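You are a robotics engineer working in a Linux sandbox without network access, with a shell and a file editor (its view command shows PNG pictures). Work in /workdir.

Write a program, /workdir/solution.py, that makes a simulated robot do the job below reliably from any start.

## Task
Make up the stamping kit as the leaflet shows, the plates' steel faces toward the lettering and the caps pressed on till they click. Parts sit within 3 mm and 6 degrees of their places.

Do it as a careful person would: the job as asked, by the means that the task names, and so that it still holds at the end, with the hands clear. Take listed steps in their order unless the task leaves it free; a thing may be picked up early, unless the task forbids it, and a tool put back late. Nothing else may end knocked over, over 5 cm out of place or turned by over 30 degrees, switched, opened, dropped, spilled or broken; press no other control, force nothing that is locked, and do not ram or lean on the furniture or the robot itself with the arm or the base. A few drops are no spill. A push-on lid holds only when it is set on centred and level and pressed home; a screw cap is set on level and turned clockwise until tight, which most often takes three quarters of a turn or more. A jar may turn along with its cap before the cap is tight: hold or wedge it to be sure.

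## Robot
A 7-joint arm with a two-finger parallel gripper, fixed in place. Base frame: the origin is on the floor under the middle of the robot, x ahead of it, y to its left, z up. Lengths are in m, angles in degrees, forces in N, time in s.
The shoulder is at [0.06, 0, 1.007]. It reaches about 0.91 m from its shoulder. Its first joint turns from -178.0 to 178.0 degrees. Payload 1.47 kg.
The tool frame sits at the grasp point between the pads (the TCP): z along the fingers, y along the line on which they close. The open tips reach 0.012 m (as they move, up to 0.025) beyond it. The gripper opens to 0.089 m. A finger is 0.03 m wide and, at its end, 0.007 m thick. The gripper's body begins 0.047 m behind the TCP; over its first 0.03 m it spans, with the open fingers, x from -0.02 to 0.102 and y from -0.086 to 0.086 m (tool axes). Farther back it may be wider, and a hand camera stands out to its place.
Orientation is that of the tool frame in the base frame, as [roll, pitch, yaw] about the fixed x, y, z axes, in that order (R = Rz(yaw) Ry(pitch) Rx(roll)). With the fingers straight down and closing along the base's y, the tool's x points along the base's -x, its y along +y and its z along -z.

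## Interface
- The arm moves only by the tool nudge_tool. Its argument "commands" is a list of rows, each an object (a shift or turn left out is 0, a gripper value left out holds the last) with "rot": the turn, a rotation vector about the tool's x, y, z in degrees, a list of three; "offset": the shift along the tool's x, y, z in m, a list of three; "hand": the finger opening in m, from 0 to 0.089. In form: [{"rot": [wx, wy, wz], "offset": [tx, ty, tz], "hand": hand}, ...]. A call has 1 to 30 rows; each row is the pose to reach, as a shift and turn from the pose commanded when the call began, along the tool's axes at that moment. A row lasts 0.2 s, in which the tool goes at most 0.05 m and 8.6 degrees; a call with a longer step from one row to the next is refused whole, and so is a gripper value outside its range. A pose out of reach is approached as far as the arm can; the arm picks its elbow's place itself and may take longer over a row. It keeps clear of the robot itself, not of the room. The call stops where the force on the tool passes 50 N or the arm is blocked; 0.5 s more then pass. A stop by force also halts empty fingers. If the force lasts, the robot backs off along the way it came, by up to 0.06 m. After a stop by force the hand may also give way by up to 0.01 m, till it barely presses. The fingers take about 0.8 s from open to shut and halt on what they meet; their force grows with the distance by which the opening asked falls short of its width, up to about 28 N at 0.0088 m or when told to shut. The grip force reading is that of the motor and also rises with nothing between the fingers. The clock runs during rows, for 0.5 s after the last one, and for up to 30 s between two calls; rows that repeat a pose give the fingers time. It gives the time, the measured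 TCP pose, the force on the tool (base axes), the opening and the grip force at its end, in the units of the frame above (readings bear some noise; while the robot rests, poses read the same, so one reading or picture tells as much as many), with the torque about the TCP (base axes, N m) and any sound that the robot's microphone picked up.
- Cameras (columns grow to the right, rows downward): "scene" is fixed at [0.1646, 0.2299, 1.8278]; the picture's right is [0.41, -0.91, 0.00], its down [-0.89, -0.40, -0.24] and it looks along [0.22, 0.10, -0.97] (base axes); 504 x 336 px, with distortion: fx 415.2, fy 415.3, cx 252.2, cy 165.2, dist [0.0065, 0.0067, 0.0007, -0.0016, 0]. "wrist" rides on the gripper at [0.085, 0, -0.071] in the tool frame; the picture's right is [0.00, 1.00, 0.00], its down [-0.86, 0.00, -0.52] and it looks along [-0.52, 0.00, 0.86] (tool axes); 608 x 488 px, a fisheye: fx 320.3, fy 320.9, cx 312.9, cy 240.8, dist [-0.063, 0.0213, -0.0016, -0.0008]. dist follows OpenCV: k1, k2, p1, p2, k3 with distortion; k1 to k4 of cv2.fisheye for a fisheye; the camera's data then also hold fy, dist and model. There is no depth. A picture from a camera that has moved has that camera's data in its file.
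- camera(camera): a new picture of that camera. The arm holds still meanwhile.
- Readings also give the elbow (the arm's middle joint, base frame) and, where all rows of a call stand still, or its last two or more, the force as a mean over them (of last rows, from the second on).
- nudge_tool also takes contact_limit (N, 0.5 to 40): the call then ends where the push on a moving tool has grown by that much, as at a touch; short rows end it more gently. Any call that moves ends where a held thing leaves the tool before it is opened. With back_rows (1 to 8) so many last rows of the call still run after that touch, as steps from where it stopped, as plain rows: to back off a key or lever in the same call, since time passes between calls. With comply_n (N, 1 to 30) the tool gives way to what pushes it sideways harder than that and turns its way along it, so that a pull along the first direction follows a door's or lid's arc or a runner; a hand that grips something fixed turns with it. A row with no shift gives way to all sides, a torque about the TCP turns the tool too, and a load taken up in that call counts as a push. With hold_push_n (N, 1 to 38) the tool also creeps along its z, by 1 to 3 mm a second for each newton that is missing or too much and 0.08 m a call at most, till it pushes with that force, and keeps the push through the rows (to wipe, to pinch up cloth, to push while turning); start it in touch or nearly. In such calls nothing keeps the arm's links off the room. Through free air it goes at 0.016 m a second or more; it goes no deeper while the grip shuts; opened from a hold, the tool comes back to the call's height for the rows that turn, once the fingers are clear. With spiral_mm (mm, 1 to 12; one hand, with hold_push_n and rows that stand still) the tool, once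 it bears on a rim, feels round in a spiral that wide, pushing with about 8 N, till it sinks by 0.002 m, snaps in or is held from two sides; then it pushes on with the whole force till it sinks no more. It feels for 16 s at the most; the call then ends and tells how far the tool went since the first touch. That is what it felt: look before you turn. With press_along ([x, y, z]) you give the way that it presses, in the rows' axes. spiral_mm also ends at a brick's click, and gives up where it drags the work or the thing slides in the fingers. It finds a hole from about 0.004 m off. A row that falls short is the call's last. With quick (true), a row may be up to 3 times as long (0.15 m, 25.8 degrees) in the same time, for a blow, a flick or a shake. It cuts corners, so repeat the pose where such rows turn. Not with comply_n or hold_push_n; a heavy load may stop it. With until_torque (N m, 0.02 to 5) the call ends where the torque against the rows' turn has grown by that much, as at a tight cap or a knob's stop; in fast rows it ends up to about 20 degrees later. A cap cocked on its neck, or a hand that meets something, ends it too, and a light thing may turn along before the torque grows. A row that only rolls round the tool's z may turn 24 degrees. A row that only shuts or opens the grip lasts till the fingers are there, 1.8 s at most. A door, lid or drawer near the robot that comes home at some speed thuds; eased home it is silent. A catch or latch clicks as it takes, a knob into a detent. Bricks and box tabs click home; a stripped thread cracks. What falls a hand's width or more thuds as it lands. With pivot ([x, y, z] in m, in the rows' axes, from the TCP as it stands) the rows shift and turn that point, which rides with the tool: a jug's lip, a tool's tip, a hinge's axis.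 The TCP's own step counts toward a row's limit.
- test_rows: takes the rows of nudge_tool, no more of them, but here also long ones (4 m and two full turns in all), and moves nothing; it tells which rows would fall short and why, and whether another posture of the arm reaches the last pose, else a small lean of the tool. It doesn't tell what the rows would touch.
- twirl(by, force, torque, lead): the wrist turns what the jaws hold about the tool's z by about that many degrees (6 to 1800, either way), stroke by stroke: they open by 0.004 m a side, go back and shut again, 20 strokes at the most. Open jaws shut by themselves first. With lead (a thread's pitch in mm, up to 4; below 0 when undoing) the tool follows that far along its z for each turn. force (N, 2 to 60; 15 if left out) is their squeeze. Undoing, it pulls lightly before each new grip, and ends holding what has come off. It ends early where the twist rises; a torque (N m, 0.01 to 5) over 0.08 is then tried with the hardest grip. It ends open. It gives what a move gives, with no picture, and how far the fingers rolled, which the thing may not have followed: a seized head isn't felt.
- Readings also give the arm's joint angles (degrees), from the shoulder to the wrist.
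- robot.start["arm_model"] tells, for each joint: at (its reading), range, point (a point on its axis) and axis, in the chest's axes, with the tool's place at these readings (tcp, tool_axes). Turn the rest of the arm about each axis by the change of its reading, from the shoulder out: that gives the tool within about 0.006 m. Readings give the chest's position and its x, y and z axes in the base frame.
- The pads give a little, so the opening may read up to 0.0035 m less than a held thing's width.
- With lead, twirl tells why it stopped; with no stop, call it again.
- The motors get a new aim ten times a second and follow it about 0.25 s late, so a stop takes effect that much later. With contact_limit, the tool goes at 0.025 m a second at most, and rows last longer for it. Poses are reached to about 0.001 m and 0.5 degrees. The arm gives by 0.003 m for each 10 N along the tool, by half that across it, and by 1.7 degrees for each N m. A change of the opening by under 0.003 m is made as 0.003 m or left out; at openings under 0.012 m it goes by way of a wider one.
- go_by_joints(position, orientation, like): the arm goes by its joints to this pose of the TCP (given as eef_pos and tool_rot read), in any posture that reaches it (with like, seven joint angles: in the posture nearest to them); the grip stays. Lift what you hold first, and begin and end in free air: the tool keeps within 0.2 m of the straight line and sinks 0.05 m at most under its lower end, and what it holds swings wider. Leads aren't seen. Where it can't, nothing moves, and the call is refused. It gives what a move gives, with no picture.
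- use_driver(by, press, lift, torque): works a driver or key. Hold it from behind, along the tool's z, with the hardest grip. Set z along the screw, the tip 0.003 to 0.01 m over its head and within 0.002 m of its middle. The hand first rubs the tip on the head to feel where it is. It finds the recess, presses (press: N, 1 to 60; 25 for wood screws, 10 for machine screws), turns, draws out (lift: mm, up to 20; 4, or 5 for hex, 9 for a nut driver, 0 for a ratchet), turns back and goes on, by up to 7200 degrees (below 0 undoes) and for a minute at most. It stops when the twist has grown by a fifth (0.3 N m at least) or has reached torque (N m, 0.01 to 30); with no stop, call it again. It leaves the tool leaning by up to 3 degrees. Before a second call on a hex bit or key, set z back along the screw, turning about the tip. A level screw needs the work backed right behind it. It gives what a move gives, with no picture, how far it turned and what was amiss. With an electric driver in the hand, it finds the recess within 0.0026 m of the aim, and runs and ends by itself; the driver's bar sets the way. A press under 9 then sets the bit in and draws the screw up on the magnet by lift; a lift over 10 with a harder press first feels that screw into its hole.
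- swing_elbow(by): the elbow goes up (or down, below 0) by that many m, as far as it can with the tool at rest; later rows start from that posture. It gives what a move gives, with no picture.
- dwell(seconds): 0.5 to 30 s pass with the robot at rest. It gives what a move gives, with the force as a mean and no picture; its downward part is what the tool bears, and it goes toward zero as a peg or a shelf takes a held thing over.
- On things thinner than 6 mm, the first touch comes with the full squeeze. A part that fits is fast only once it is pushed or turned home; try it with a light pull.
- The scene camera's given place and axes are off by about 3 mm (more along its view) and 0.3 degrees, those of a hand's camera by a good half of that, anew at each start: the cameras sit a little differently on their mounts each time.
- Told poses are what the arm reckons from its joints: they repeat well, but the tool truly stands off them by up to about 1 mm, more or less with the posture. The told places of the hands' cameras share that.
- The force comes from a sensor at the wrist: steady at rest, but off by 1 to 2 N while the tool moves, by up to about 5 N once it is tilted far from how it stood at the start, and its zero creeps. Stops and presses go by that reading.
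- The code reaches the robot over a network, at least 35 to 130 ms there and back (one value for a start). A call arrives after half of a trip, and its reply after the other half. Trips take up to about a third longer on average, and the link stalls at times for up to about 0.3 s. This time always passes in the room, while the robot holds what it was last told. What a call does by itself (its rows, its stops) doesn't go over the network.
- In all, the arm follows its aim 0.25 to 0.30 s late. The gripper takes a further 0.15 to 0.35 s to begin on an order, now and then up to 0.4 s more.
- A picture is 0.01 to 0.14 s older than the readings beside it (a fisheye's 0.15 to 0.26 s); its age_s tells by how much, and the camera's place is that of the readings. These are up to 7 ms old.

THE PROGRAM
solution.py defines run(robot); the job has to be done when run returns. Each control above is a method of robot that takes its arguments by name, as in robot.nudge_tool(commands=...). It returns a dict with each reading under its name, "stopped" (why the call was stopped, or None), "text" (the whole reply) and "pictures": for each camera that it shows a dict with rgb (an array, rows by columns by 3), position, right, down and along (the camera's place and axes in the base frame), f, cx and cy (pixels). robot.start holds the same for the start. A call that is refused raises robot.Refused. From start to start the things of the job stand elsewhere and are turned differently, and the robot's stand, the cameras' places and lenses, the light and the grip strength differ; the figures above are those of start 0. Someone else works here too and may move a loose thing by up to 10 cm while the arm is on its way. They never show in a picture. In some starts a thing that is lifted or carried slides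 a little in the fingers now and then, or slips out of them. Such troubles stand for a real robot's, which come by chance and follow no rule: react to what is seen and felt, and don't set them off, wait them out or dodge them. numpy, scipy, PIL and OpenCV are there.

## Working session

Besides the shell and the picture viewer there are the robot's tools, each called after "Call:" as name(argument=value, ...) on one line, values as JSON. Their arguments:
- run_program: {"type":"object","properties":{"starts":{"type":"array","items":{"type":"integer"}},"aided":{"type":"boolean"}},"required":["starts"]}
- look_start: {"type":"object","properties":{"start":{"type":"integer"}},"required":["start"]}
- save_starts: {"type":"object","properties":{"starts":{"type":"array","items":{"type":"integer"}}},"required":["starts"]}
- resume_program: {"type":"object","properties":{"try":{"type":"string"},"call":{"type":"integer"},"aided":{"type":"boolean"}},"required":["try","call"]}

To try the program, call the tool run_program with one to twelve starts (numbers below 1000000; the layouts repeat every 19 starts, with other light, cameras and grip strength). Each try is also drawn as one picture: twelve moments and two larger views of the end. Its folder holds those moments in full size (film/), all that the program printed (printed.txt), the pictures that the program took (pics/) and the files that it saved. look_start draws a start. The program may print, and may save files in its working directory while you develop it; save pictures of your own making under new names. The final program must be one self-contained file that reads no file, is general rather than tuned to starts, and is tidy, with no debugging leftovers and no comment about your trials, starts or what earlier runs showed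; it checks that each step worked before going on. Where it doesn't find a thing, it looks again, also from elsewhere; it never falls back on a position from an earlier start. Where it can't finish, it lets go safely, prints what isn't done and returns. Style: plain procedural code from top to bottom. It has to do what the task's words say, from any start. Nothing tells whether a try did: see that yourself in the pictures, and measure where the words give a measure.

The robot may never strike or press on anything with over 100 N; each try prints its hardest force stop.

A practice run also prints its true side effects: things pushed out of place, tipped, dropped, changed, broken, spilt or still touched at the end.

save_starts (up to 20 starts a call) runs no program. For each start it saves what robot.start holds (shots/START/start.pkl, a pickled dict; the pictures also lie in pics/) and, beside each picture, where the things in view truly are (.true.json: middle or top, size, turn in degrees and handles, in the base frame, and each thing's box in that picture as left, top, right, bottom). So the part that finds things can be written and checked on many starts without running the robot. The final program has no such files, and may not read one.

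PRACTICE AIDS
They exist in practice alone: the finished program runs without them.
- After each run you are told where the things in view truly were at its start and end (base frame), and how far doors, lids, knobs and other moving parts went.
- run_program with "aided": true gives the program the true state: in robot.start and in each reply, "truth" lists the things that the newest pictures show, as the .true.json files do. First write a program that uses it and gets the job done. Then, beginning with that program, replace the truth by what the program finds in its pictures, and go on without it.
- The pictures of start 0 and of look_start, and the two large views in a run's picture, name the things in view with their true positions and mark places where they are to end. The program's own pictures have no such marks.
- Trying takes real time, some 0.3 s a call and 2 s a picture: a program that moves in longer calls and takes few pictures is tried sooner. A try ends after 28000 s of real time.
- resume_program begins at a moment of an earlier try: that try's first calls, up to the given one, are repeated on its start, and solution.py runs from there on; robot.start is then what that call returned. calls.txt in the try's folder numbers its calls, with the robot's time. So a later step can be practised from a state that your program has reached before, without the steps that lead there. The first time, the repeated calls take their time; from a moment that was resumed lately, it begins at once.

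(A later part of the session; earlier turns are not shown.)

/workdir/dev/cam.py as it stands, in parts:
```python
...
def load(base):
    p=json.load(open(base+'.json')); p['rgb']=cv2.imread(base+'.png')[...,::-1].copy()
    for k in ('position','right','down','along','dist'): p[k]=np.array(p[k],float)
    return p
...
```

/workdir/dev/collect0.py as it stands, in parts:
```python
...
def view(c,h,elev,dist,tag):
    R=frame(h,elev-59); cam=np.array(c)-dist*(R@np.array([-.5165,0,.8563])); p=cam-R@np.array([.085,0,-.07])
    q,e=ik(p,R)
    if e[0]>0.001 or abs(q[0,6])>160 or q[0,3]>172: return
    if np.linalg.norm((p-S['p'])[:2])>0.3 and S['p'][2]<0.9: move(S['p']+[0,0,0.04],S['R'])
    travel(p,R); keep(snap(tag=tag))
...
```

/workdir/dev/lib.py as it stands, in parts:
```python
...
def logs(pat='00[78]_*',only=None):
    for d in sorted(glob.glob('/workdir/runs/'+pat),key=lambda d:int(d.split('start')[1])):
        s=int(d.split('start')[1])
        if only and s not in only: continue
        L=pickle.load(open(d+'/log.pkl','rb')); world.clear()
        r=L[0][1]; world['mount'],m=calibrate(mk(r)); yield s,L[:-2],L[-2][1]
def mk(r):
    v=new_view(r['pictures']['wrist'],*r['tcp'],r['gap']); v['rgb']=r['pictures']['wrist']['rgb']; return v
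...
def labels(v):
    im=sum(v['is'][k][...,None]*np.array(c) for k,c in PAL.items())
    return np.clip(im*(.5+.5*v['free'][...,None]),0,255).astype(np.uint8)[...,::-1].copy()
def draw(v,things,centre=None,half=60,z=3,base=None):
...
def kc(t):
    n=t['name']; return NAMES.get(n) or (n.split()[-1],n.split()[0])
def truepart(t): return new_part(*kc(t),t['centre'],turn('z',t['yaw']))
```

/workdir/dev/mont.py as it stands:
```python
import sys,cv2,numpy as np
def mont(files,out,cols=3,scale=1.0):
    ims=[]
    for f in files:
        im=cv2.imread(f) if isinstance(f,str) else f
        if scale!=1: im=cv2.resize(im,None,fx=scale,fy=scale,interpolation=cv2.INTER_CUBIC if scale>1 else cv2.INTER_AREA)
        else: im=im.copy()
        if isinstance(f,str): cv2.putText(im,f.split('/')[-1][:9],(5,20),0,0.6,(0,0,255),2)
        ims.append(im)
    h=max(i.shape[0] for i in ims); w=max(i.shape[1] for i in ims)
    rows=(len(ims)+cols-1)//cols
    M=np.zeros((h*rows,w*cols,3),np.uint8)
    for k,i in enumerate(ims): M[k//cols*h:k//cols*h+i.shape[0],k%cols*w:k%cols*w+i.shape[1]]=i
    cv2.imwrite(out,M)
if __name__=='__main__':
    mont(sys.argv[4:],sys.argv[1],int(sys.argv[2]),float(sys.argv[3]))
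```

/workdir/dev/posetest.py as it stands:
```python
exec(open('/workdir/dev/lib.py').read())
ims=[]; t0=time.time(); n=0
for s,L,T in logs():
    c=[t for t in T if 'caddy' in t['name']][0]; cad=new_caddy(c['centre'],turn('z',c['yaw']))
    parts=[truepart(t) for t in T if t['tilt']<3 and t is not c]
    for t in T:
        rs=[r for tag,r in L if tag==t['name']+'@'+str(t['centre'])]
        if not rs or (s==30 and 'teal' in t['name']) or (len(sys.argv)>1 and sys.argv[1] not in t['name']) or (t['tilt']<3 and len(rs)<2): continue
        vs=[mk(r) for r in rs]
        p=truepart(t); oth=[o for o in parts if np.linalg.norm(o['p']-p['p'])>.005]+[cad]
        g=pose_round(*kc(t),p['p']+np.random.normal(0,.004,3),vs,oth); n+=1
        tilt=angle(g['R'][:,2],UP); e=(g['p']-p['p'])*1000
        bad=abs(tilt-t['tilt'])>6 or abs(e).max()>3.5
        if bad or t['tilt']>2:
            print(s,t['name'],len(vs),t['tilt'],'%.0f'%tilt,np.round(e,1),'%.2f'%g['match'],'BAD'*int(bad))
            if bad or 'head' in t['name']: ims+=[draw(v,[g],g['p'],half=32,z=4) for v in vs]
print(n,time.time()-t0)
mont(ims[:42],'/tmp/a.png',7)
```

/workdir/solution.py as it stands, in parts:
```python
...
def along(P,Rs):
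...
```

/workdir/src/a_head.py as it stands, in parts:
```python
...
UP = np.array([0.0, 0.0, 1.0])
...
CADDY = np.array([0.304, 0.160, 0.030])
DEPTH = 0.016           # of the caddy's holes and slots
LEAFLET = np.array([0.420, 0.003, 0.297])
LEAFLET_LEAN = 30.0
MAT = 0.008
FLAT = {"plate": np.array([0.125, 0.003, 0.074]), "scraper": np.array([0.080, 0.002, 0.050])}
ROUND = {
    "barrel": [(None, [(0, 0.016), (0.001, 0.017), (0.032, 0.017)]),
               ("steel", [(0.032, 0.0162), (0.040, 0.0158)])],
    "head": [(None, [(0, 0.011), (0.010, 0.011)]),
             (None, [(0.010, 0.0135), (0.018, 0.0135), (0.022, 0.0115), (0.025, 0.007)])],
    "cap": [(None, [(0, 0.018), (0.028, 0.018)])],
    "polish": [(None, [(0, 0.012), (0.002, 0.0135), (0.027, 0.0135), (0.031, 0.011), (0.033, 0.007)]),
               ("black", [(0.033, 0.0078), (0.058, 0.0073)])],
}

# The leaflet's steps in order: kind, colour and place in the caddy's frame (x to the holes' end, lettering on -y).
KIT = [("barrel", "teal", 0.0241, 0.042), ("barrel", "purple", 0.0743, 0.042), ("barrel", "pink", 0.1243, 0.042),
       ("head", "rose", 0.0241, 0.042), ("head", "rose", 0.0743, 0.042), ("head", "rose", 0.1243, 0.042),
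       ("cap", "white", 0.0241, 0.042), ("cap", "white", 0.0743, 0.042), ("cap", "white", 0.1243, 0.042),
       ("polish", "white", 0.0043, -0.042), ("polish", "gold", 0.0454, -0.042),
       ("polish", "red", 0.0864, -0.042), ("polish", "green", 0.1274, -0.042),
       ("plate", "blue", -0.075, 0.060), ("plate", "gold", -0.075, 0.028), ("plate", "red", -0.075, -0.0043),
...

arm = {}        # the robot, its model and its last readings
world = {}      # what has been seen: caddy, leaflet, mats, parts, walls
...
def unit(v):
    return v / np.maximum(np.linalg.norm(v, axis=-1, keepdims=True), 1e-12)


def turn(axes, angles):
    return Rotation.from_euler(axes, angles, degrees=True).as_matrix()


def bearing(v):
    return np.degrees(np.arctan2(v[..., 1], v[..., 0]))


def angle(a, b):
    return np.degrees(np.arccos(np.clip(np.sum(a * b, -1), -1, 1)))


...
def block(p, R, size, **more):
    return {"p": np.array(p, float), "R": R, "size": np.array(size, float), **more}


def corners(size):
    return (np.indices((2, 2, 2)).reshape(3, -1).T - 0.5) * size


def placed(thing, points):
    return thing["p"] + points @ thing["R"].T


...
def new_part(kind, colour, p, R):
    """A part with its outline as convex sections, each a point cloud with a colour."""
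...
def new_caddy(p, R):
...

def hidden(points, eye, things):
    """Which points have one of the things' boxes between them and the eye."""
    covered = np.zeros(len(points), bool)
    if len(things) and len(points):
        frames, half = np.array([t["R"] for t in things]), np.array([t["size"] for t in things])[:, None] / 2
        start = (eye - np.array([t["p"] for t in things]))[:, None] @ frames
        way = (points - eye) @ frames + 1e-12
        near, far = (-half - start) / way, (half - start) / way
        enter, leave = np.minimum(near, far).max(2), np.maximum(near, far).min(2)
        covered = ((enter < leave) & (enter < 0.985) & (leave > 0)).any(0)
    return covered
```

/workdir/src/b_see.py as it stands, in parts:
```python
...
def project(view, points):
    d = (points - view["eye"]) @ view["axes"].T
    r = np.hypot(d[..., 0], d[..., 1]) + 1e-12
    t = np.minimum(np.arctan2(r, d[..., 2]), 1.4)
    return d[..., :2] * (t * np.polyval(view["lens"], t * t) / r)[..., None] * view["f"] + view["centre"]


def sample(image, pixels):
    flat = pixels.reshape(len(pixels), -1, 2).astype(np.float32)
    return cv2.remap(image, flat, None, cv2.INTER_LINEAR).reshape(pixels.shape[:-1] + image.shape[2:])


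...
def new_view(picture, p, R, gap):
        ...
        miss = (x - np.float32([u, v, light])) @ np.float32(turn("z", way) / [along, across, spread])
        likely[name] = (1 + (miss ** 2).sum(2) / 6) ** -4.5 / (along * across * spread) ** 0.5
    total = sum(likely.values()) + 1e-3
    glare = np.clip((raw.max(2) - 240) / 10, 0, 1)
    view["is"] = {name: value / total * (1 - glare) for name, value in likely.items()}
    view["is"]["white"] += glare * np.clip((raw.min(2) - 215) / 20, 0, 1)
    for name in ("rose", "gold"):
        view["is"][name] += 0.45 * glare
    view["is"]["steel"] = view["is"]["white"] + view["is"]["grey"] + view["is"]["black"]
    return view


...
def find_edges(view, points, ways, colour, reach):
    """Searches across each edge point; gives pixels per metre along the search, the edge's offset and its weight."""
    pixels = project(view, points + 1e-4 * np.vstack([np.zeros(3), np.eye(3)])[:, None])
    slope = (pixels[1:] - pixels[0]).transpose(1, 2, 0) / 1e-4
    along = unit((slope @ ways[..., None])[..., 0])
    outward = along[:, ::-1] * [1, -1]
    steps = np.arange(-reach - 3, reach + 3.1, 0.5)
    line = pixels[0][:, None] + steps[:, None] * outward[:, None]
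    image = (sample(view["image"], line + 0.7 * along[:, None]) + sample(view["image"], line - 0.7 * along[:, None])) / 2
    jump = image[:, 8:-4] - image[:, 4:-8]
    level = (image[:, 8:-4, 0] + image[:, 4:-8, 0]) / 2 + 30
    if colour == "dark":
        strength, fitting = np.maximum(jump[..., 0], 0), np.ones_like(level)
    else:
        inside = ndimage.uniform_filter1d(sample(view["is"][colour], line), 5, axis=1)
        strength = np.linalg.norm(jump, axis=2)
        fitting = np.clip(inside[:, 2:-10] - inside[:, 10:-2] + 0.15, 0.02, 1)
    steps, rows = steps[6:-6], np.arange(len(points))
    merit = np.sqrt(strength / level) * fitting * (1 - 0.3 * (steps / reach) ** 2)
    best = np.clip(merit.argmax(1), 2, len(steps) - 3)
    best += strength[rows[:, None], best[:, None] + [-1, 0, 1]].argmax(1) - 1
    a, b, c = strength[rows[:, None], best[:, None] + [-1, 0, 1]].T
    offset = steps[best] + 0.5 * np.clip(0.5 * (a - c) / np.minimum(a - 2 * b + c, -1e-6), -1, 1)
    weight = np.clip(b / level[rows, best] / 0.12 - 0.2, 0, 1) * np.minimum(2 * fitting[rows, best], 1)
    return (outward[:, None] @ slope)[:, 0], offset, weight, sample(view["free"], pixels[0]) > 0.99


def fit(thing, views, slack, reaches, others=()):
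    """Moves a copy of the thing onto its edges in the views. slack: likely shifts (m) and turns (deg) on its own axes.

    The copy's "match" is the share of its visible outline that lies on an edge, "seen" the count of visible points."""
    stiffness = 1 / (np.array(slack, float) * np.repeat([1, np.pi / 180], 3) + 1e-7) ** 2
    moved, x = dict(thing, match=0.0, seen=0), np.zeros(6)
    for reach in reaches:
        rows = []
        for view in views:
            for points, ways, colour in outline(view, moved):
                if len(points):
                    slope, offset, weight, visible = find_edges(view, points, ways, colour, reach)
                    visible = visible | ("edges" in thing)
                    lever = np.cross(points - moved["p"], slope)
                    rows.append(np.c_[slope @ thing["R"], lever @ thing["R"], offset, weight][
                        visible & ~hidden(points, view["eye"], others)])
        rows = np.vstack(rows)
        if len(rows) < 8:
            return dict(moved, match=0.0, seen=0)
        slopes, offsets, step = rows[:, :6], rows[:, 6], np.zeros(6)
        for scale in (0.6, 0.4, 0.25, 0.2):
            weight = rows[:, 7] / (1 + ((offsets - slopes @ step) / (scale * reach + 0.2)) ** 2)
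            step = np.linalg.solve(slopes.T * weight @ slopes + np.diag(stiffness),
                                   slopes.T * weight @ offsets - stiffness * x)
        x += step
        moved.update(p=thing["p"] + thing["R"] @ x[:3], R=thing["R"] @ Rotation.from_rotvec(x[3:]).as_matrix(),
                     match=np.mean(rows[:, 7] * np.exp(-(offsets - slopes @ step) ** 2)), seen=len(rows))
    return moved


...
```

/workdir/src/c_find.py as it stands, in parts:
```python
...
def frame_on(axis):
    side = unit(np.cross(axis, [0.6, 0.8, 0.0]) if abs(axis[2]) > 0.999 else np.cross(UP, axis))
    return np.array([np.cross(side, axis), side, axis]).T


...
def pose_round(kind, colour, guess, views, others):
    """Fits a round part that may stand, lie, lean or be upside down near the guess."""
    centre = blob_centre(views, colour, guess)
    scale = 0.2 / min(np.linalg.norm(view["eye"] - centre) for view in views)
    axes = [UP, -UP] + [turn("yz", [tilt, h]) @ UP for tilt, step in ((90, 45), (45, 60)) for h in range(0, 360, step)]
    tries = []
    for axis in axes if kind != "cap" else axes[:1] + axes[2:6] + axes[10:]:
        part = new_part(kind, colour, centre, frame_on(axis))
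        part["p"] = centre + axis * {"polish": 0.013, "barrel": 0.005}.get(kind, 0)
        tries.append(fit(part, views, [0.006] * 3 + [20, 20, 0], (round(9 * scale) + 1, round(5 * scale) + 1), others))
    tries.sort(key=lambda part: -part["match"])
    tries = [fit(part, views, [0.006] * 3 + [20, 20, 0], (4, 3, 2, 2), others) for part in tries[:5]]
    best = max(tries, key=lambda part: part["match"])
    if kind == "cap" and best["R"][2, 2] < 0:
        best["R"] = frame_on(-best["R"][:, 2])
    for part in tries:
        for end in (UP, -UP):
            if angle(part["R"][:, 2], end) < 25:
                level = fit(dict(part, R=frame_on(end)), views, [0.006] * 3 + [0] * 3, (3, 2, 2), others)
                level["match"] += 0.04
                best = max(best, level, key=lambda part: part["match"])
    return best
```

View /tmp/a.png

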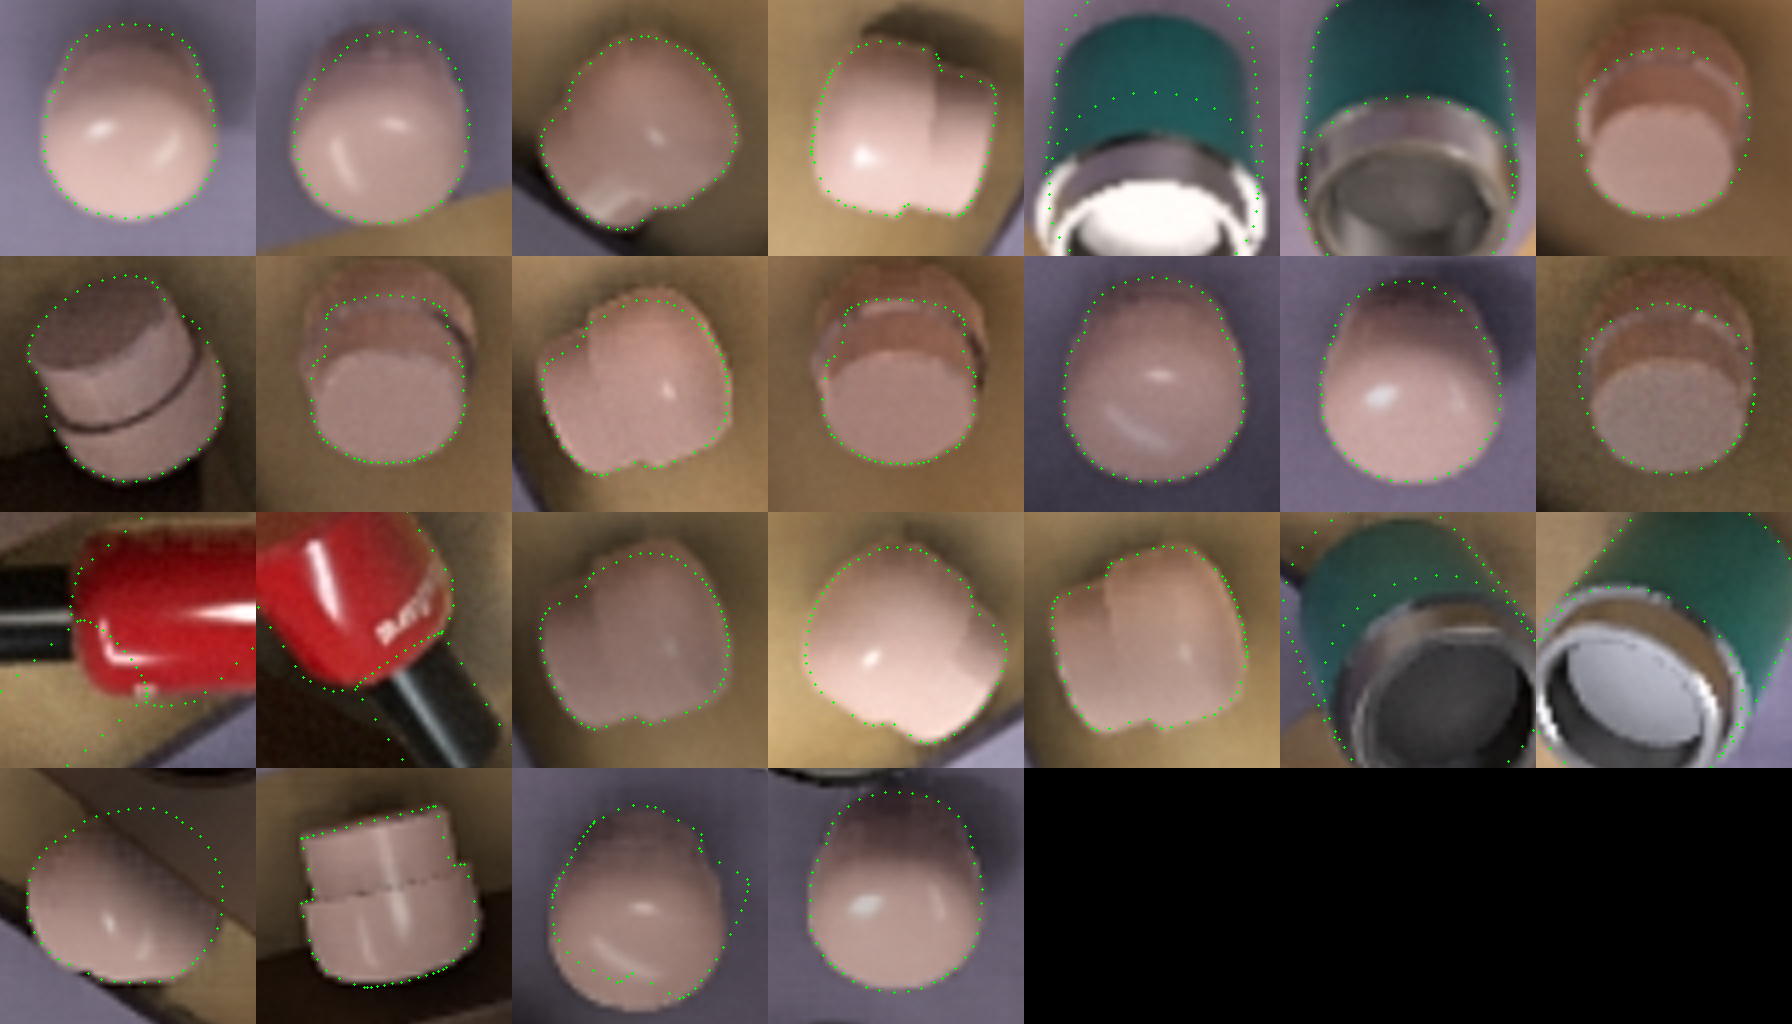

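```bash
cd /workdir && python3 - <<'E'
s=open('src/b_see.py').read()
s=s.replace('''        inside = ndimage.uniform_filter1d(sample(view["is"][colour], line), 5, axis=1)
        strength = np.linalg.norm(jump, axis=2)
        fitting = np.clip(inside[:, 2:-10] - inside[:, 10:-2] + 0.15, 0.02, 1)
''','''        own, ground = (ndimage.uniform_filter1d(sample(view["is"][name], line), 5, axis=1) for name in (colour, "ground"))
        strength = np.linalg.norm(jump, axis=2)
        fitting = own[:, 2:-10] - own[:, 10:-2]
        fitting += (ground[:, 10:-2] - ground[:, 2:-10]) * (0.1 + 0.4 * own[:, :-12] ** 0.25)
        fitting = np.clip(fitting + 0.1, 0.02, 1)
''')
s=s.replace('''    view["is"]["steel"] =''','''    view["is"]["rose"] += 0.3 * view["is"]["caddy"]
    view["is"]["ground"] = view["is"]["table"] + view["is"]["mat"]
    view["is"]["steel"] =''')
s=s.replace("np.exp(-(offsets - slopes @ step) ** 2)), seen","np.exp(-((offsets - slopes @ step) / (0.5 * reach)) ** 2)), seen")
open('src/b_see.py','w').write(s)
s=open('src/a_head.py').read()
s=s.replace("(0.032, 0.0162), (0.040, 0.0158)","(0.032, 0.017), (0.040, 0.0158)")
open('src/a_head.py','w').write(s)
s=open('src/c_find.py').read()
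s=s.replace("(round(9 * scale) + 1, round(5 * scale) + 1), others","[round(r * scale) + 2 for r in (9, 6, 3)], others")
s=s.replace("(4, 3, 2, 2), others) for part in tries[:5]","(5, 4, 3, 2, 2), others) for part in tries[:5]")
open('src/c_find.py','w').write(s)
E
cat > dev/tune.py <<'E'
exec(open('/workdir/dev/lib.py').read())
kind=sys.argv[1]; cases=[]
def crop(v,col):
    v=dict(v); v['is']={k:v['is'][k] for k in (col,'ground','steel','black')}; return v
for s,L,T in logs():
    c=[t for t in T if 'caddy' in t['name']][0]; cad=new_caddy(c['centre'],turn('z',c['yaw']))
    parts=[truepart(t) for t in T if t['tilt']<3 and t is not c]
    for t in T:
        rs=[r for tag,r in L if tag==t['name']+'@'+str(t['centre'])]
        if not rs or kind not in t['name'] or (s==30 and 'teal' in t['name']): continue
        if kind=='polish' and t['tilt']<3 and np.random.rand()<.6: continue
        if kind=='head' and t['tilt']<3 and len(rs)<2 and np.random.rand()<.6: continue
        vs=[crop(mk(r),kc(t)[1]) for r in rs]
        p=truepart(t); oth=[o for o in parts if np.linalg.norm(o['p']-p['p'])>.005]+[cad]
        if t['tilt']<3 or t['tilt']>177: R=frame_on(UP if t['tilt']<3 else -UP); sl=[.001,.001,.0007,0,0,0]
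        else:
            g=pose_round(*kc(t),p['p'],vs,oth); R=g['R']; sl=[.001,.001,.001,5,5,0]
            if abs(angle(R[:,2],UP)-t['tilt'])>8: continue
        cases.append((kc(t),p['p'],R,sl,vs,oth))
P={'head':(lambda x:[(None,[(0,x[0]),(x[1],x[0])]),(None,[(x[1],x[2]),(x[3],x[2]),(.0225,x[4]),(x[6],x[5])])],[.0115,.010,.0137,.018,.012,.008,.025]),
'polish':(lambda x:[(None,[(0,x[0]),(.002,x[1]),(x[2],x[1]),(.031,x[3]),(x[4],.007)]),('black',[(x[4],x[5]),(x[7],x[6])])],[.012,.0133,.027,.011,.033,.0078,.0075,.058]),
'barrel':(lambda x:[(None,[(0,x[0]),(.001,x[1]),(x[2],x[1])]),('steel',[(x[2],x[3]),(x[5],x[4])])],[.016,.017,.032,.017,.0158,.04])}[kind]
def score(x):
    ROUND[kind]=P[0](x); h=max(a for _,pr in ROUND[kind] for a,b in pr)
    return np.mean([fit(new_part(*k,p,R),vs,sl,(3,2,2),oth)['match'] for k,p,R,sl,vs,oth in cases])
x=np.array(P[1]); b=score(x); print(len(cases),b)
for st in (.0006,.0003,.0002):
    for i in range(len(x)-1):
        for d in (st,-st):
            while True:
                y=x.copy(); y[i]+=d; c=score(y)
                if c>b+.0005: x,b=y,c
                else: break
    print(kind,np.round(x*1000,1),b)
E
(python3 dev/tune.py head; python3 dev/tune.py barrel) & python3 dev/tune.py polish; wait
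```

```text
27 0.8358961507396641
head [11.5 10.  13.7 18.6 12.   5.  25. ] 0.8503332428204518
head [11.5 10.  13.7 18.6 11.7  5.  25. ] 0.8533220104702585
head [11.5 10.  13.7 18.6 11.7  5.  25. ] 0.8533220104702585
27 0.6434841586312235
polish [10.2 13.3 26.4 11.  31.8  7.8  7.5 58. ] 0.6866455821045281
polish [10.2 13.3 26.4 10.1 31.8  7.5  7.5 58. ] 0.6991799595999203
polish [10.4 13.3 26.4 10.1 31.6  7.5  7.5 58. ] 0.7011516033919376
30 0.6706147091225286
barrel [16.  17.  32.6 17.  15.2 40. ] 0.7349871292975566
barrel [16.  16.7 32.6 17.  15.2 40. ] 0.7444603121143855
barrel [16.2 16.9 32.4 17.2 15.  40. ] 0.7681482273204702
```

```bash
cd /workdir && python3 - <<'E'
s=open('src/a_head.py').read()
a=s.index('ROUND = {'); b=s.index("# The leaflet's steps")
s=s[:a]+'''ROUND = {
    "barrel": [(None, [(0, 0.0162), (0.001, 0.017), (0.0324, 0.017)]), ("steel", [(0.0324, 0.017), (0.040, 0.015)])],
    "head": [(None, [(0, 0.0115), (0.010, 0.0115)]),
             (None, [(0.010, 0.0136), (0.0186, 0.0136), (0.0225, 0.0117), (0.025, 0.006)])],
    "cap": [(None, [(0, 0.0181), (0.028, 0.0181)])],
    "polish": [(None, [(0, 0.0105), (0.002, 0.0133), (0.0264, 0.0133), (0.031, 0.010), (0.0317, 0.007)]),
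               ("black", [(0.0317, 0.0076), (0.058, 0.0076)])],
}

'''+s[b:]
open('src/a_head.py','w').write(s)
E
sed -i "s/if bad or 'head' in t\['name'\]:/if bad:/; s/if bad or t\['tilt'\]>2:/if bad or g['match']<.55:/; s/half=32,z=4/half=60,z=2/" dev/posetest.py; python3 dev/posetest.py
python3 - <<'E'
exec(open('/workdir/dev/lib.py').read())
ims=[]
for s,L,T in logs(only=(23,)):
    ims+=[r['pictures']['wrist']['rgb'][90:400,130:490,::-1] for tag,r in L if tag=='rack']
    ims+=[labels(mk(r))[90:400,130:490] for tag,r in L if tag=='rack'][:2]
L=pickle.load(open('runs/009_start14/log.pkl','rb'))
ims+=[r['pictures']['wrist']['rgb'][60:440,133:493,::-1] for tag,r in L[:-2] if tag in('pre red backed plate','hand red backed plate','hover red backed plate','hand plain scraper','hover plain scraper')]
mont(ims,'/tmp/b.png',5)
E
```

```text
20 teal stamper barrel 2 0 0 [ 0.9 -1.3 -2. ] 0.51 
20 red mini polish 2 0 0 [-0.1 -0.7  0.3] 0.55 
21 red mini polish 2 90 91 [0.1 0.7 0.7] 0.46 
30 red mini polish 2 90 161 [-13.1   0.1 -15.1] 0.27 BAD
37 silicone head 2 0 100 [-0.2 -3.1  2.1] 0.53 BAD
37 gold mini polish 2 0 0 [ 1.1 -1.   1.4] 0.55 
105 54.09196925163269
```

View /tmp/b.png

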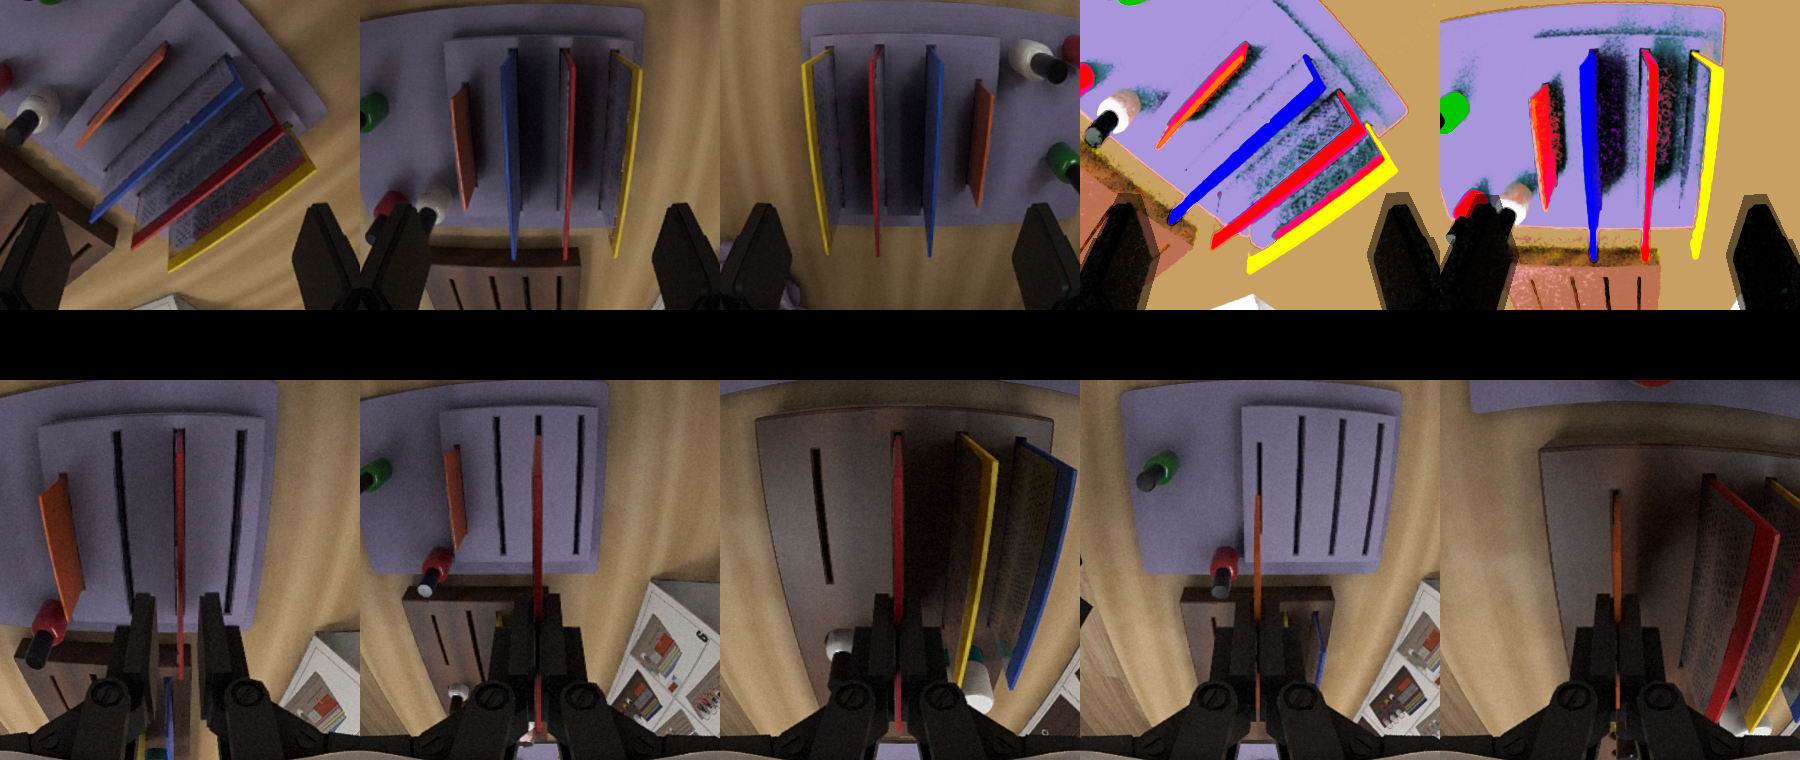

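```bash
cd /workdir
cat >> src/c_find.py <<'E'

def pose_flat(kind, colour, p, R, views, others):
    """Fits a plate or the scraper; its y axis then points to the coloured back, away from the steel face."""
    part = fit(new_part(kind, colour, p, R), views, [0.005, 0.005, 0.003, 3, 2, 5], (7, 5, 3, 2, 2), others)
    face = placed(part, np.array([(x, 0, z) for x in np.arange(-0.05, 0.051, 0.005) for z in (0.004, 0.010, 0.016)]))
    vote = 0.0
    for view in views:
        side = unit(view["eye"] - part["p"]) @ part["R"][:, 1]
        pixels = project(view, face)
        visible = sample(view["free"], pixels) * ~hidden(face, view["eye"], others)
        vote += side * (abs(side) > 0.15) * visible @ (sample(view["is"][colour], pixels) - 0.5)
    if kind == "plate" and vote < 0:
        part["R"] = part["R"] @ turn("z", 180)
    return part


def floor_plan(views, height, colours):
    """For each cell of a level grid, how surely the views show each of the colours there."""
    cells = np.dstack([GRID, np.full(GRID.shape[:2], height)])
    sums, count = {name: 0.0 for name in colours}, 0.0
    for view in views:
        pixels = project(view, cells)
        weight = sample(view["free"], pixels) * np.clip(unit(view["eye"] - cells)[..., 2] - 0.35, 0, 1)
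        count = count + weight
        for name in colours:
            sums[name] = sums[name] + weight * sample(view["is"][name], pixels)
    return {name: np.float32(total / (count + 0.05)) for name, total in sums.items()}


def best_fit(plan, zones, yaws):
    """The place and yaw at which a pattern of weighted rectangles (x0, x1, y0, y1, weight) suits the plan best."""
    span = np.arange(-62, 63) * CELL
    best = (-np.inf, None, None)
    for yaw in yaws:
        x, y = np.moveaxis(np.dstack(np.meshgrid(span, span, indexing="ij")) @ turn("z", yaw)[:2, :2], 2, 0)
        kernel = 0.0
        for x0, x1, y0, y1, weight in zones:
            inside = (x >= x0) & (x <= x1) & (y >= y0) & (y <= y1)
            kernel = kernel + weight * inside / inside.sum()
        score = cv2.filter2D(plan, -1, np.float32(kernel), borderType=cv2.BORDER_CONSTANT)
        if score.max() > best[0]:
            best = (score.max(), GRID[np.unravel_index(score.argmax(), score.shape)], yaw)
    return best


def find_caddy(views):
    x, y, z = CADDY / 2
    plan = floor_plan(views, world["table"] + z, ["caddy"])["caddy"]
    _, centre, yaw = best_fit(plan, [(-x, x, -y, y, 1.7), (-x - 0.02, x + 0.02, -y - 0.02, y + 0.02, -1)], range(0, 180, 4))
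    tries = [fit(new_caddy([*centre, world["table"] + z], turn("z", yaw + flip)), views, [0.02, 0.02, 0.01, 0, 0, 5],
                 (10, 7, 5, 3, 2, 2)) for flip in (0, 180)]
    return max(tries, key=lambda caddy: caddy["match"])


def find_leaflet(views, plan):
    x = LEAFLET[0] / 2
    zones = [(-x, x, 0, 0.04, 1), (-x, x, -0.03, 0, -1), (-x - 0.04, -x, -0.01, 0.03, -0.5), (x, x + 0.04, -0.01, 0.03, -0.5)]
    near = np.linalg.norm(GRID - world["caddy"]["p"][:2], axis=2) < 0.6
    _, foot, yaw = best_fit((plan["white"] - plan["table"]) * near, zones, bearing(world["caddy"]["p"]) + np.arange(-160, -19, 4))
    R = turn("xz", [-LEAFLET_LEAN, yaw])
    leaflet = block([*foot, world["table"]] + R[:, 2] * LEAFLET[2] / 2, R, LEAFLET, sections=[(corners(LEAFLET), "white")])
    return fit(leaflet, views, [0.01, 0.01, 0.01, 1, 2, 3], (12, 8, 5, 3))


def find_mats(plan):
    """The lavender things as boxes: full rectangles are the flat mats, any other is a heap of cloth."""
    count, label = cv2.connectedComponents(cv2.morphologyEx(np.uint8(plan["mat"] > 0.3), cv2.MORPH_OPEN, np.ones((2, 2))))
    boxes = []
    for cells in sorted((GRID[label == k] for k in range(1, count)), key=len, reverse=True):
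        if len(cells) * CELL ** 2 > 0.001 and all(spacing(box, cells.mean(0)) > 0 for box in boxes):
            centre, size, yaw = cv2.minAreaRect(np.float32(cells))
            box = block([*centre, world["table"]], turn("z", yaw), [*np.add(size, CELL), 2 * MAT])
            if np.mean(plan["table"][spacing(box, GRID) < -CELL] > 0.6) > 0.04:
                box["size"] += [0.01, 0.01, 0.10]
            boxes.append(box)
    return boxes


def find_walls(views):
    """For each cell of the grid, its distance from the nearest wall."""
    plan = floor_plan(views, world["table"], ["white", "grey"])
    solid = cv2.morphologyEx(np.uint8(plan["white"] + plan["grey"] > 0.7), cv2.MORPH_OPEN, np.ones((18, 18)))
    solid[np.linalg.norm(GRID - arm["shoulder"][:2], axis=2) < 0.45] = 0
    return np.minimum(cv2.distanceTransform(1 - solid, cv2.DIST_L2, 5) * CELL, 1.0)


def best_views(views, point, others, count):
    """The nearest views in which the point is in plain sight."""
    def remoteness(view):
        pixels = project(view, point + corners(np.full(3, 0.02)))
        blocked = 1 - sample(view["free"], pixels).mean() + hidden(point[None], view["eye"], others)[0]
        return np.linalg.norm(view["eye"] - point) + 0.5 * blocked
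    return sorted(views, key=remoteness)[:count]


def find_parts(views, wanted):
    """Adds the wanted parts (kind, colour) that the views show to the world's loose parts."""
    plan = floor_plan(views, world["table"] + 0.022, {colour for _, colour in wanted})
    for kind, colour in sorted(set(wanted), key=lambda w: (["plate", "scraper", "barrel", "head", "cap", "polish"].index(w[0]), w)):
        others, found = world["parts"] + list(world["set"].values()), []
        if kind in FLAT:
            x, _, z = FLAT[kind] / 2
            tops = floor_plan(views, world["table"] + MAT + 2 * z - 0.004, [colour])[colour]
            _, centre, yaw = best_fit(tops, [(-x, x, -0.004, 0.004, 1.5), (-x - 0.02, x + 0.02, -0.016, 0.016, -1)], range(0, 180, 6))
            found = [pose_flat(kind, colour, [*centre, world["table"] + MAT + z], turn("z", yaw), views, others)]
        else:
            score = cv2.GaussianBlur(plan[colour], (0, 0), 1.5) - cv2.GaussianBlur(plan[colour], (0, 0), 8)
            score[(world["walls"] < 0.03) | (spacing(world["caddy"], GRID) < -0.012) * (colour == "rose")] = 0
            for other in others:
                score[spacing(other, GRID) < 0.003] = 0
            for _ in range(wanted.count((kind, colour)) + 3):
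                if score.max() < 0.12 or sum(part["match"] > 0.6 for part in found) >= wanted.count((kind, colour)):
                    break
                guess = np.r_[GRID[np.unravel_index(score.argmax(), score.shape)], world["table"] + 0.022]
                score[np.linalg.norm(GRID - guess[:2], axis=2) < 0.025] = 0
                blockers = others + [world["caddy"]]
                found.append(pose_round(kind, colour, guess, best_views(views, guess, blockers, 3), blockers))
        room = wanted.count((kind, colour))
        for part in sorted(found, key=lambda part: -part["match"]):
            apart = all(np.linalg.norm(part["p"] - other["p"]) > 0.02 for other in world["parts"] + list(world["set"].values()))
            if room and apart and part["match"] > 0.3 and -0.005 < part["p"][2] - world["table"] < 0.08:
                world["parts"].append(part)
                room -= 1


def read_scene(views):
    """Builds the world anew from the views of a survey; parts that are set stay with the caddy."""
    caddy = find_caddy(views)
    if caddy["match"] < 0.3:
        return False
    move_caddy(caddy)
    if "leaflet" not in world:
        world["table"] = caddy["p"][2] - CADDY[2] / 2
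    plan = floor_plan(views, world["table"] + MAT / 2, ["white", "table", "mat"])
    world["leaflet"] = find_leaflet(views, plan)
    world["mats"], world["bare"] = find_mats(plan), plan["table"] + plan["mat"]
    rim = placed(world["leaflet"], np.array([(x, 0, z) for x in np.linspace(-0.52, 0.52, 9) for z in (-0.5, 0.52)]) * LEAFLET)
    for view in views:
        cv2.fillConvexPoly(view["free"], cv2.convexHull(project(view, rim).round().astype(np.int32)), 0)
    world["walls"], world["parts"] = find_walls(views), []
    find_parts(views, [step[:2] for k, step in enumerate(KIT) if k not in world["set"]])
    if "rack" not in world:
        world["rack"] = [block([*part["p"][:2], world["table"] + MAT], part["R"], [0.150, 0.038, 2 * DEPTH])
                         for part in world["parts"] if part["kind"] in FLAT]
    return True


def move_caddy(caddy):
    """Takes the caddy's new pose, and carries the parts that are set in it along."""
    for part in world["set"].values():
        part["p"] = placed(caddy, (part["p"] - world["caddy"]["p"]) @ world["caddy"]["R"])
        part["R"] = caddy["R"] @ world["caddy"]["R"].T @ part["R"]
    world["caddy"] = caddy

E
python3 - <<'E'
s=open('src/a_head.py').read()
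s=s.replace('''arm = {}  ''','''CELL = 0.004            # of the grid on which the table is mapped
GRID = np.dstack(np.meshgrid(np.arange(-0.3, 1.2, CELL), np.arange(-1.0, 1.2, CELL), indexing="ij"))

arm = {}  ''')
s=s.replace('''def hidden(''','''def spacing(thing, places):
    """Signed distance of places (x, y) from the footprint of a thing."""
    R, size = thing["R"], thing["size"]
    way = unit(R[:2, 2] if thing.get("kind") in ROUND and abs(R[2, 2]) < 0.999 else R[:2, 0])
    axes = np.array([way, [-way[1], way[0]]]).T
    beyond = abs((places - thing["p"][:2]) @ axes) - abs(axes.T @ R[:2]) @ size / 2
    return np.linalg.norm(np.maximum(beyond, 0), axis=-1) + np.minimum(beyond.max(-1), 0)


def hidden(''')
open('src/a_head.py','w').write(s)
E
cat > dev/survtest.py <<'E'
exec(open('/workdir/dev/lib.py').read())
ims=[]; lf=[]
only=[int(a) for a in sys.argv[2:]]
for s,L,T in logs(sys.argv[1],only):
    V=[mk(r) for tag,r in L if tag=='survey'][:8]; t0=time.time()
    arm['shoulder']=np.array([.06,0,1.007]); world.update(table=.74,set={})
    ok=read_scene(V); c=[t for t in T if 'caddy' in t['name']][0]; cad=world['caddy']
    print(s,'%.0fs'%(time.time()-t0),'caddy',(cad['p']-c['centre'])*1e3,'%.1f %.2f'%((bearing(cad['R'][:,0])-c['yaw']+180)%360-180,cad['match']),'leaf %.2f'%world['leaflet']['match'],'mats',*[np.round(m['size']*1e3) for m in world['mats']])
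    left=list(world['parts'])
    for t in T:
        if t is c or 'board' in t['name']: continue
        m=[p for p in left if (p['kind'],p['colour'])==kc(t) and np.linalg.norm(p['p']-t['centre'])<.03]
        if not m: print('    MISSING',t['name'],t['centre'],t['tilt']); continue
        p=m[0]; left=[q for q in left if q is not p]; e=(p['p']-t['centre'])*1e3; tilt=angle(p['R'][:,2],UP)
        dy=(bearing(p['R'][:,0])-t['yaw']+180)%360-180 if p['kind']=='plate' else 0
        if abs(e).max()>4 or abs(tilt-t['tilt'])>15 or abs(dy)>2 or p['match']<.42: print('    off',t['name'],np.round(e),t['tilt'],round(tilt),round(dy),'%.2f'%p['match'])
    for p in left: print('    EXTRA',p['kind'],p['colour'],p['p'],'%.2f'%p['match'])
    v=V[2] if len(V)<8 else V[1]; l=world['leaflet']
    g=np.stack(np.meshgrid(np.arange(-.21,.21,.001),[0],np.arange(.1485,-.1485,-.001),indexing='ij'),-1)[:,0].transpose(1,0,2)
    lf.append(sample(v['rgb'],project(v,placed(l,g)))[...,::-1][100:])
    im=draw(v,[cad,l]+world['parts']+world['mats'],z=1)
    w=cv2.resize(np.uint8(np.clip(world['walls']*600,0,255)),None,fx=.3,fy=.3)[::-1,::-1]; im[-w.shape[0]:,:w.shape[1]]=w[...,None]; ims.append(im)
mont(ims[:9],'/tmp/a.png',3); mont(lf,'/tmp/b.png',4)
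E
python3 dev/survtest.py '00[78]_*'
```

```text
19 8s caddy [ 0.87 -0.82 -0.34] -0.6 0.87 leaf 0.86 mats [253. 191.  16.] [202. 194.  16.] [182. 235. 116.]
    off teal stamper barrel [-0. -2.  4.] 0 5 0 0.74
    off silicone head [ 2. -1.  4.] 0 159 0 0.79
    off purple stamper barrel [ 0. -2.  5.] 0 0 0 0.65
    off silicone head [ 1. -1.  4.] 90 92 0 0.67
    off pink stamper barrel [ 1. -2.  4.] 0 0 0 0.77
    off silicone head [ 0. -1.  4.] 0 8 0 0.76
    off gold mini polish [-0.  8. -9.] 90 92 0 0.82
    off green mini polish [-1.  3. -5.] 0 3 0 0.83
    EXTRA cap white [0.69 0.15 0.76] 0.88
    EXTRA cap white [0.72 0.1  0.76] 0.84
20 8s caddy [-0.55  0.46  1.49] 0.1 0.81 leaf 0.70 mats [252. 192.  16.] [192. 200.  16.] [170. 232. 116.]
    off silicone head [-1.  2.  6.] 180 159 0 0.79
    off red mini polish [ -0.  -1. -27.] 0 180 0 0.73
    off blue backed plate [1. 2. 5.] 0 2 180 0.80
    off yellow backed plate [5. 3. 8.] 0 12 180 0.63
    off red backed plate [3. 4. 5.] 0 7 180 0.59
    EXTRA cap white [ 0.48 -0.48  0.76] 0.86
    EXTRA cap white [ 0.48 -0.54  0.76] 0.82
21 9s caddy [-1.17 -1.96  0.89] 0.4 0.85 leaf 0.93 mats [253. 191.  16.] [199. 191.  16.] [166. 211.  16.]
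    off silicone head [-1. -1.  3.] 0 163 0 0.80
    off purple stamper barrel [-6.  2.  3.] 90 153 0 0.68
    off gold mini polish [ -3.  -2. -10.] 90 75 0 0.68
    EXTRA cap white [0.72 0.1  0.77] 0.87
    EXTRA cap white [0.66 0.14 0.76] 0.83
22 9s caddy [-0.87  0.74  1.5 ] 0.2 0.82 leaf 0.78 mats [188. 196.  16.] [253. 192.  16.] [175. 230. 116.]
    off pink stamper barrel [-1.  2.  4.] 0 0 0 0.81
    MISSING gold mini polish [0.372, 0.272, 0.777] 0
    off red mini polish [ -4.   2. -26.] 0 171 0 0.89
    off green mini polish [ -4.   5. -13.] 0 0 0 0.81
    off blue backed plate [2. 3. 5.] 0 4 -180 0.72
    off red backed plate [5. 3. 1.] 0 9 0 0.67
    EXTRA cap white [ 0.51 -0.48  0.76] 0.85
    EXTRA cap white [ 0.48 -0.38  0.76] 0.78
    EXTRA polish gold [0.58 0.19 0.75] 0.30
23 9s caddy [-0.66  0.75 -1.78] 0.3 0.87 leaf 0.88 mats [253. 191.  16.] [202. 194.  16.] [176. 226. 116.]
    off silicone head [ 1. -1. -5.] 90 93 0 0.66
    MISSING white mini polish [0.36, 0.333, 0.777] 0
    MISSING green mini polish [0.27, 0.359, 0.777] 0
    EXTRA cap white [ 0.82 -0.08  0.76] 0.89
    EXTRA cap white [ 0.64 -0.05  0.76] 0.73
    EXTRA polish green [0.27 0.36 0.75] 0.96
    EXTRA polish white [0.74 0.5  0.76] 0.86
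24 8s caddy [-1.64 -0.69  0.64] 0.2 0.85 leaf 0.94 mats [253. 193.  16.] [202. 194.  16.] [176. 235. 116.]
    MISSING white mini polish [0.282, 0.422, 0.777] 0
    off gold mini polish [-5.  3. -7.] 0 0 0 0.78
    off plain scraper [-1.  0.  4.] 0 3 0 0.78
    EXTRA cap white [0.74 0.08 0.77] 0.87
    EXTRA cap white [0.58 0.12 0.76] 0.82
    EXTRA polish white [0.69 0.63 0.76] 0.83
25 8s caddy [-0.59 -0.18  2.45] 0.2 0.82 leaf 0.74 mats [188. 248.  16.] [192. 200.  16.] [170. 231. 116.]
    off teal stamper barrel [-2.  1.  5.] 0 0 0 0.76
    off silicone head [-1.  0.  1.] 90 22 0 0.74
    off purple stamper barrel [-1.  1.  4.] 0 0 0 0.71
    off silicone head [-1.  1.  4.] 0 0 0 0.73
    off pink stamper barrel [-1.  1.  5.] 0 0 0 0.83
    off gold mini polish [ -3.   3. -11.] 90 110 0 0.85
    off blue backed plate [-2.  1.  4.] 0 2 -180 0.78
    off yellow backed plate [ 3. -1.  7.] 0 6 180 0.65
    off red backed plate [ 0. -3.  6.] 0 1 180 0.68
    off plain scraper [-3.  1.  5.] 0 5 0 0.71
    EXTRA cap white [ 0.43 -0.49  0.77] 0.76
28 8s caddy [ 2.82 -0.32 -4.  ] 0.3 0.73 leaf 0.62 mats [257. 196.  16.] [202. 196.  16.] [172. 242. 116.]
    off silicone head [ 1. -3. -5.] 180 27 0 0.63
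    off silicone head [ 3. -4.  1.] 0 0 0 0.71
    off white mini polish [ -2.   5. -10.] 0 0 0 0.80
    off gold mini polish [ -5.   8. -13.] 0 0 0 0.77
    off red mini polish [ 3.  2. -8.] 0 0 0 0.64
    off green mini polish [ -3.   5. -10.] 0 0 0 0.79
    off blue backed plate [ 2.  7. -5.] 0 3 -1 0.44
    off yellow backed plate [ 3.  7. -4.] 0 1 -1 0.43
    off red backed plate [ 2.  7. -6.] 0 2 -1 0.48
    off plain scraper [-1.  6. -4.] 0 2 0 0.56
    EXTRA cap white [ 0.68 -0.    0.76] 0.81
    EXTRA cap white [0.65 0.1  0.76] 0.75
29 8s caddy [-0.21  1.61  1.36] 0.1 0.80 leaf 0.89 mats [253. 194.  16.] [199. 191.  16.] [180. 215. 116.]
    off silicone head [ 3. -1. -3.] 0 164 0 0.79
    off white mini polish [ 1.  1. -9.] 0 2 0 0.85
    off yellow backed plate [1. 2. 4.] 0 3 0 0.44
    off plain scraper [-1.  1.  7.] 0 3 0 0.79
    EXTRA cap white [0.76 0.06 0.76] 0.82
    EXTRA cap white [0.72 0.11 0.76] 0.81
30 8s caddy [-0.84  1.94  1.16] 0.1 0.79 leaf 0.78 mats [253. 193.  16.] [188. 200.  16.] [168. 229. 116.]
    MISSING white mini polish [0.394, 0.057, 0.777] 0
    off gold mini polish [ -5.   6. -16.] 0 0 0 0.90
    off green mini polish [ -5.   3. -29.] 0 173 0 0.91
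    off blue backed plate [ 2. -0.  7.] 0 4 180 0.80
    off yellow backed plate [ 0. -0.  6.] 0 2 0 0.47
    off red backed plate [3. 5. 9.] 0 9 0 0.61
    MISSING teal stamper barrel [0.525, -0.482, 0.768] 0
    EXTRA cap white [ 0.48 -0.51  0.77] 0.84
    EXTRA polish white [1.11 0.11 0.76] 0.33
31 8s caddy [ 1.51 -0.36 -1.45] 0.4 0.82 leaf 0.80 mats [252. 193.  16.] [202. 196.  16.] [179. 233. 116.]
    off silicone head [ 4. -1.  1.] 90 15 0 0.75
    MISSING white mini polish [0.296, 0.31, 0.777] 0
    off gold mini polish [-5.  2. -9.] 0 12 0 0.84
    off green mini polish [ -1.   0. -28.] 0 173 0 0.95
    off blue backed plate [ 3.  2. -4.] 0 5 -1 0.45
    off yellow backed plate [ 0.  2. -1.] 0 1 0 0.41
    EXTRA cap white [0.66 0.01 0.76] 0.88
    EXTRA cap white [ 0.79 -0.04  0.76] 0.86
    EXTRA polish white [0.67 0.51 0.76] 0.82
32 7s caddy [-1.8   0.57  1.4 ] 0.0 0.83 leaf 0.76 mats [252. 188.  16.] [193. 203.  16.] [170. 228. 116.]
    off teal stamper barrel [-2.  2.  5.] 0 0 0 0.77
    off silicone head [-1. -0.  4.] 90 24 0 0.65
    off silicone head [-2.  1.  5.] 0 0 0 0.80
    off silicone head [-2.  2.  6.] 0 7 0 0.79
    off white mini polish [-1.  0.  5.] 90 83 0 0.61
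    off gold mini polish [-2.  1. -8.] 90 79 0 0.84
    off blue backed plate [-3. -0.  5.] 0 2 -180 0.82
    off yellow backed plate [1. 1. 8.] 0 6 -180 0.63
    off red backed plate [-2. -2.  7.] 0 1 180 0.58
    off plain scraper [-5.  1.  5.] 0 5 0 0.64
    EXTRA cap white [ 0.43 -0.48  0.77] 0.85
    EXTRA cap white [ 0.43 -0.54  0.77] 0.83
34 8s caddy [-0.91 -0.28  0.68] 0.1 0.65 leaf 0.73 mats [259. 193.  16.] [202. 191.  16.] [179. 233. 116.]
    off pink stamper barrel [-0. -2.  5.] 0 0 0 0.66
    off gold mini polish [-1.  5. -5.] 0 0 0 0.69
    off green mini polish [-2.  4. -5.] 0 0 0 0.76
    off blue backed plate [3. 3. 4.] 0 4 0 0.31
    MISSING yellow backed plate [0.338, 0.617, 0.785] 0
    off red backed plate [2. 3. 2.] 0 2 1 0.32
    off plain scraper [-0.  3.  7.] 0 2 0 0.42
    off stamper cap [ 2. -0.  1.] 0 37 0 0.70
    off stamper cap [ 1. -0.  4.] 0 39 0 0.75
    EXTRA cap white [0.72 0.1  0.77] 0.71
37 8s caddy [-0.54  0.78 -0.44] -0.1 0.54 leaf 0.74 mats [256. 194.  16.] [202. 194.  16.] [175. 222. 116.]
    off silicone head [ 3. -1. -2.] 57 33 0 0.68
    off purple stamper barrel [ 5.  0. -5.] 23 26 0 0.69
    off blue backed plate [1. 1. 1.] 0 2 0 0.33
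    off yellow backed plate [2. 4. 4.] 0 8 -1 0.34
    off plain scraper [-1.  2.  4.] 0 3 0 0.43
    off stamper cap [  8.  -5. -12.] 18 24 0 0.65
    EXTRA cap white [0.79 0.1  0.76] 0.85
    EXTRA cap white [0.74 0.16 0.76] 0.80
```

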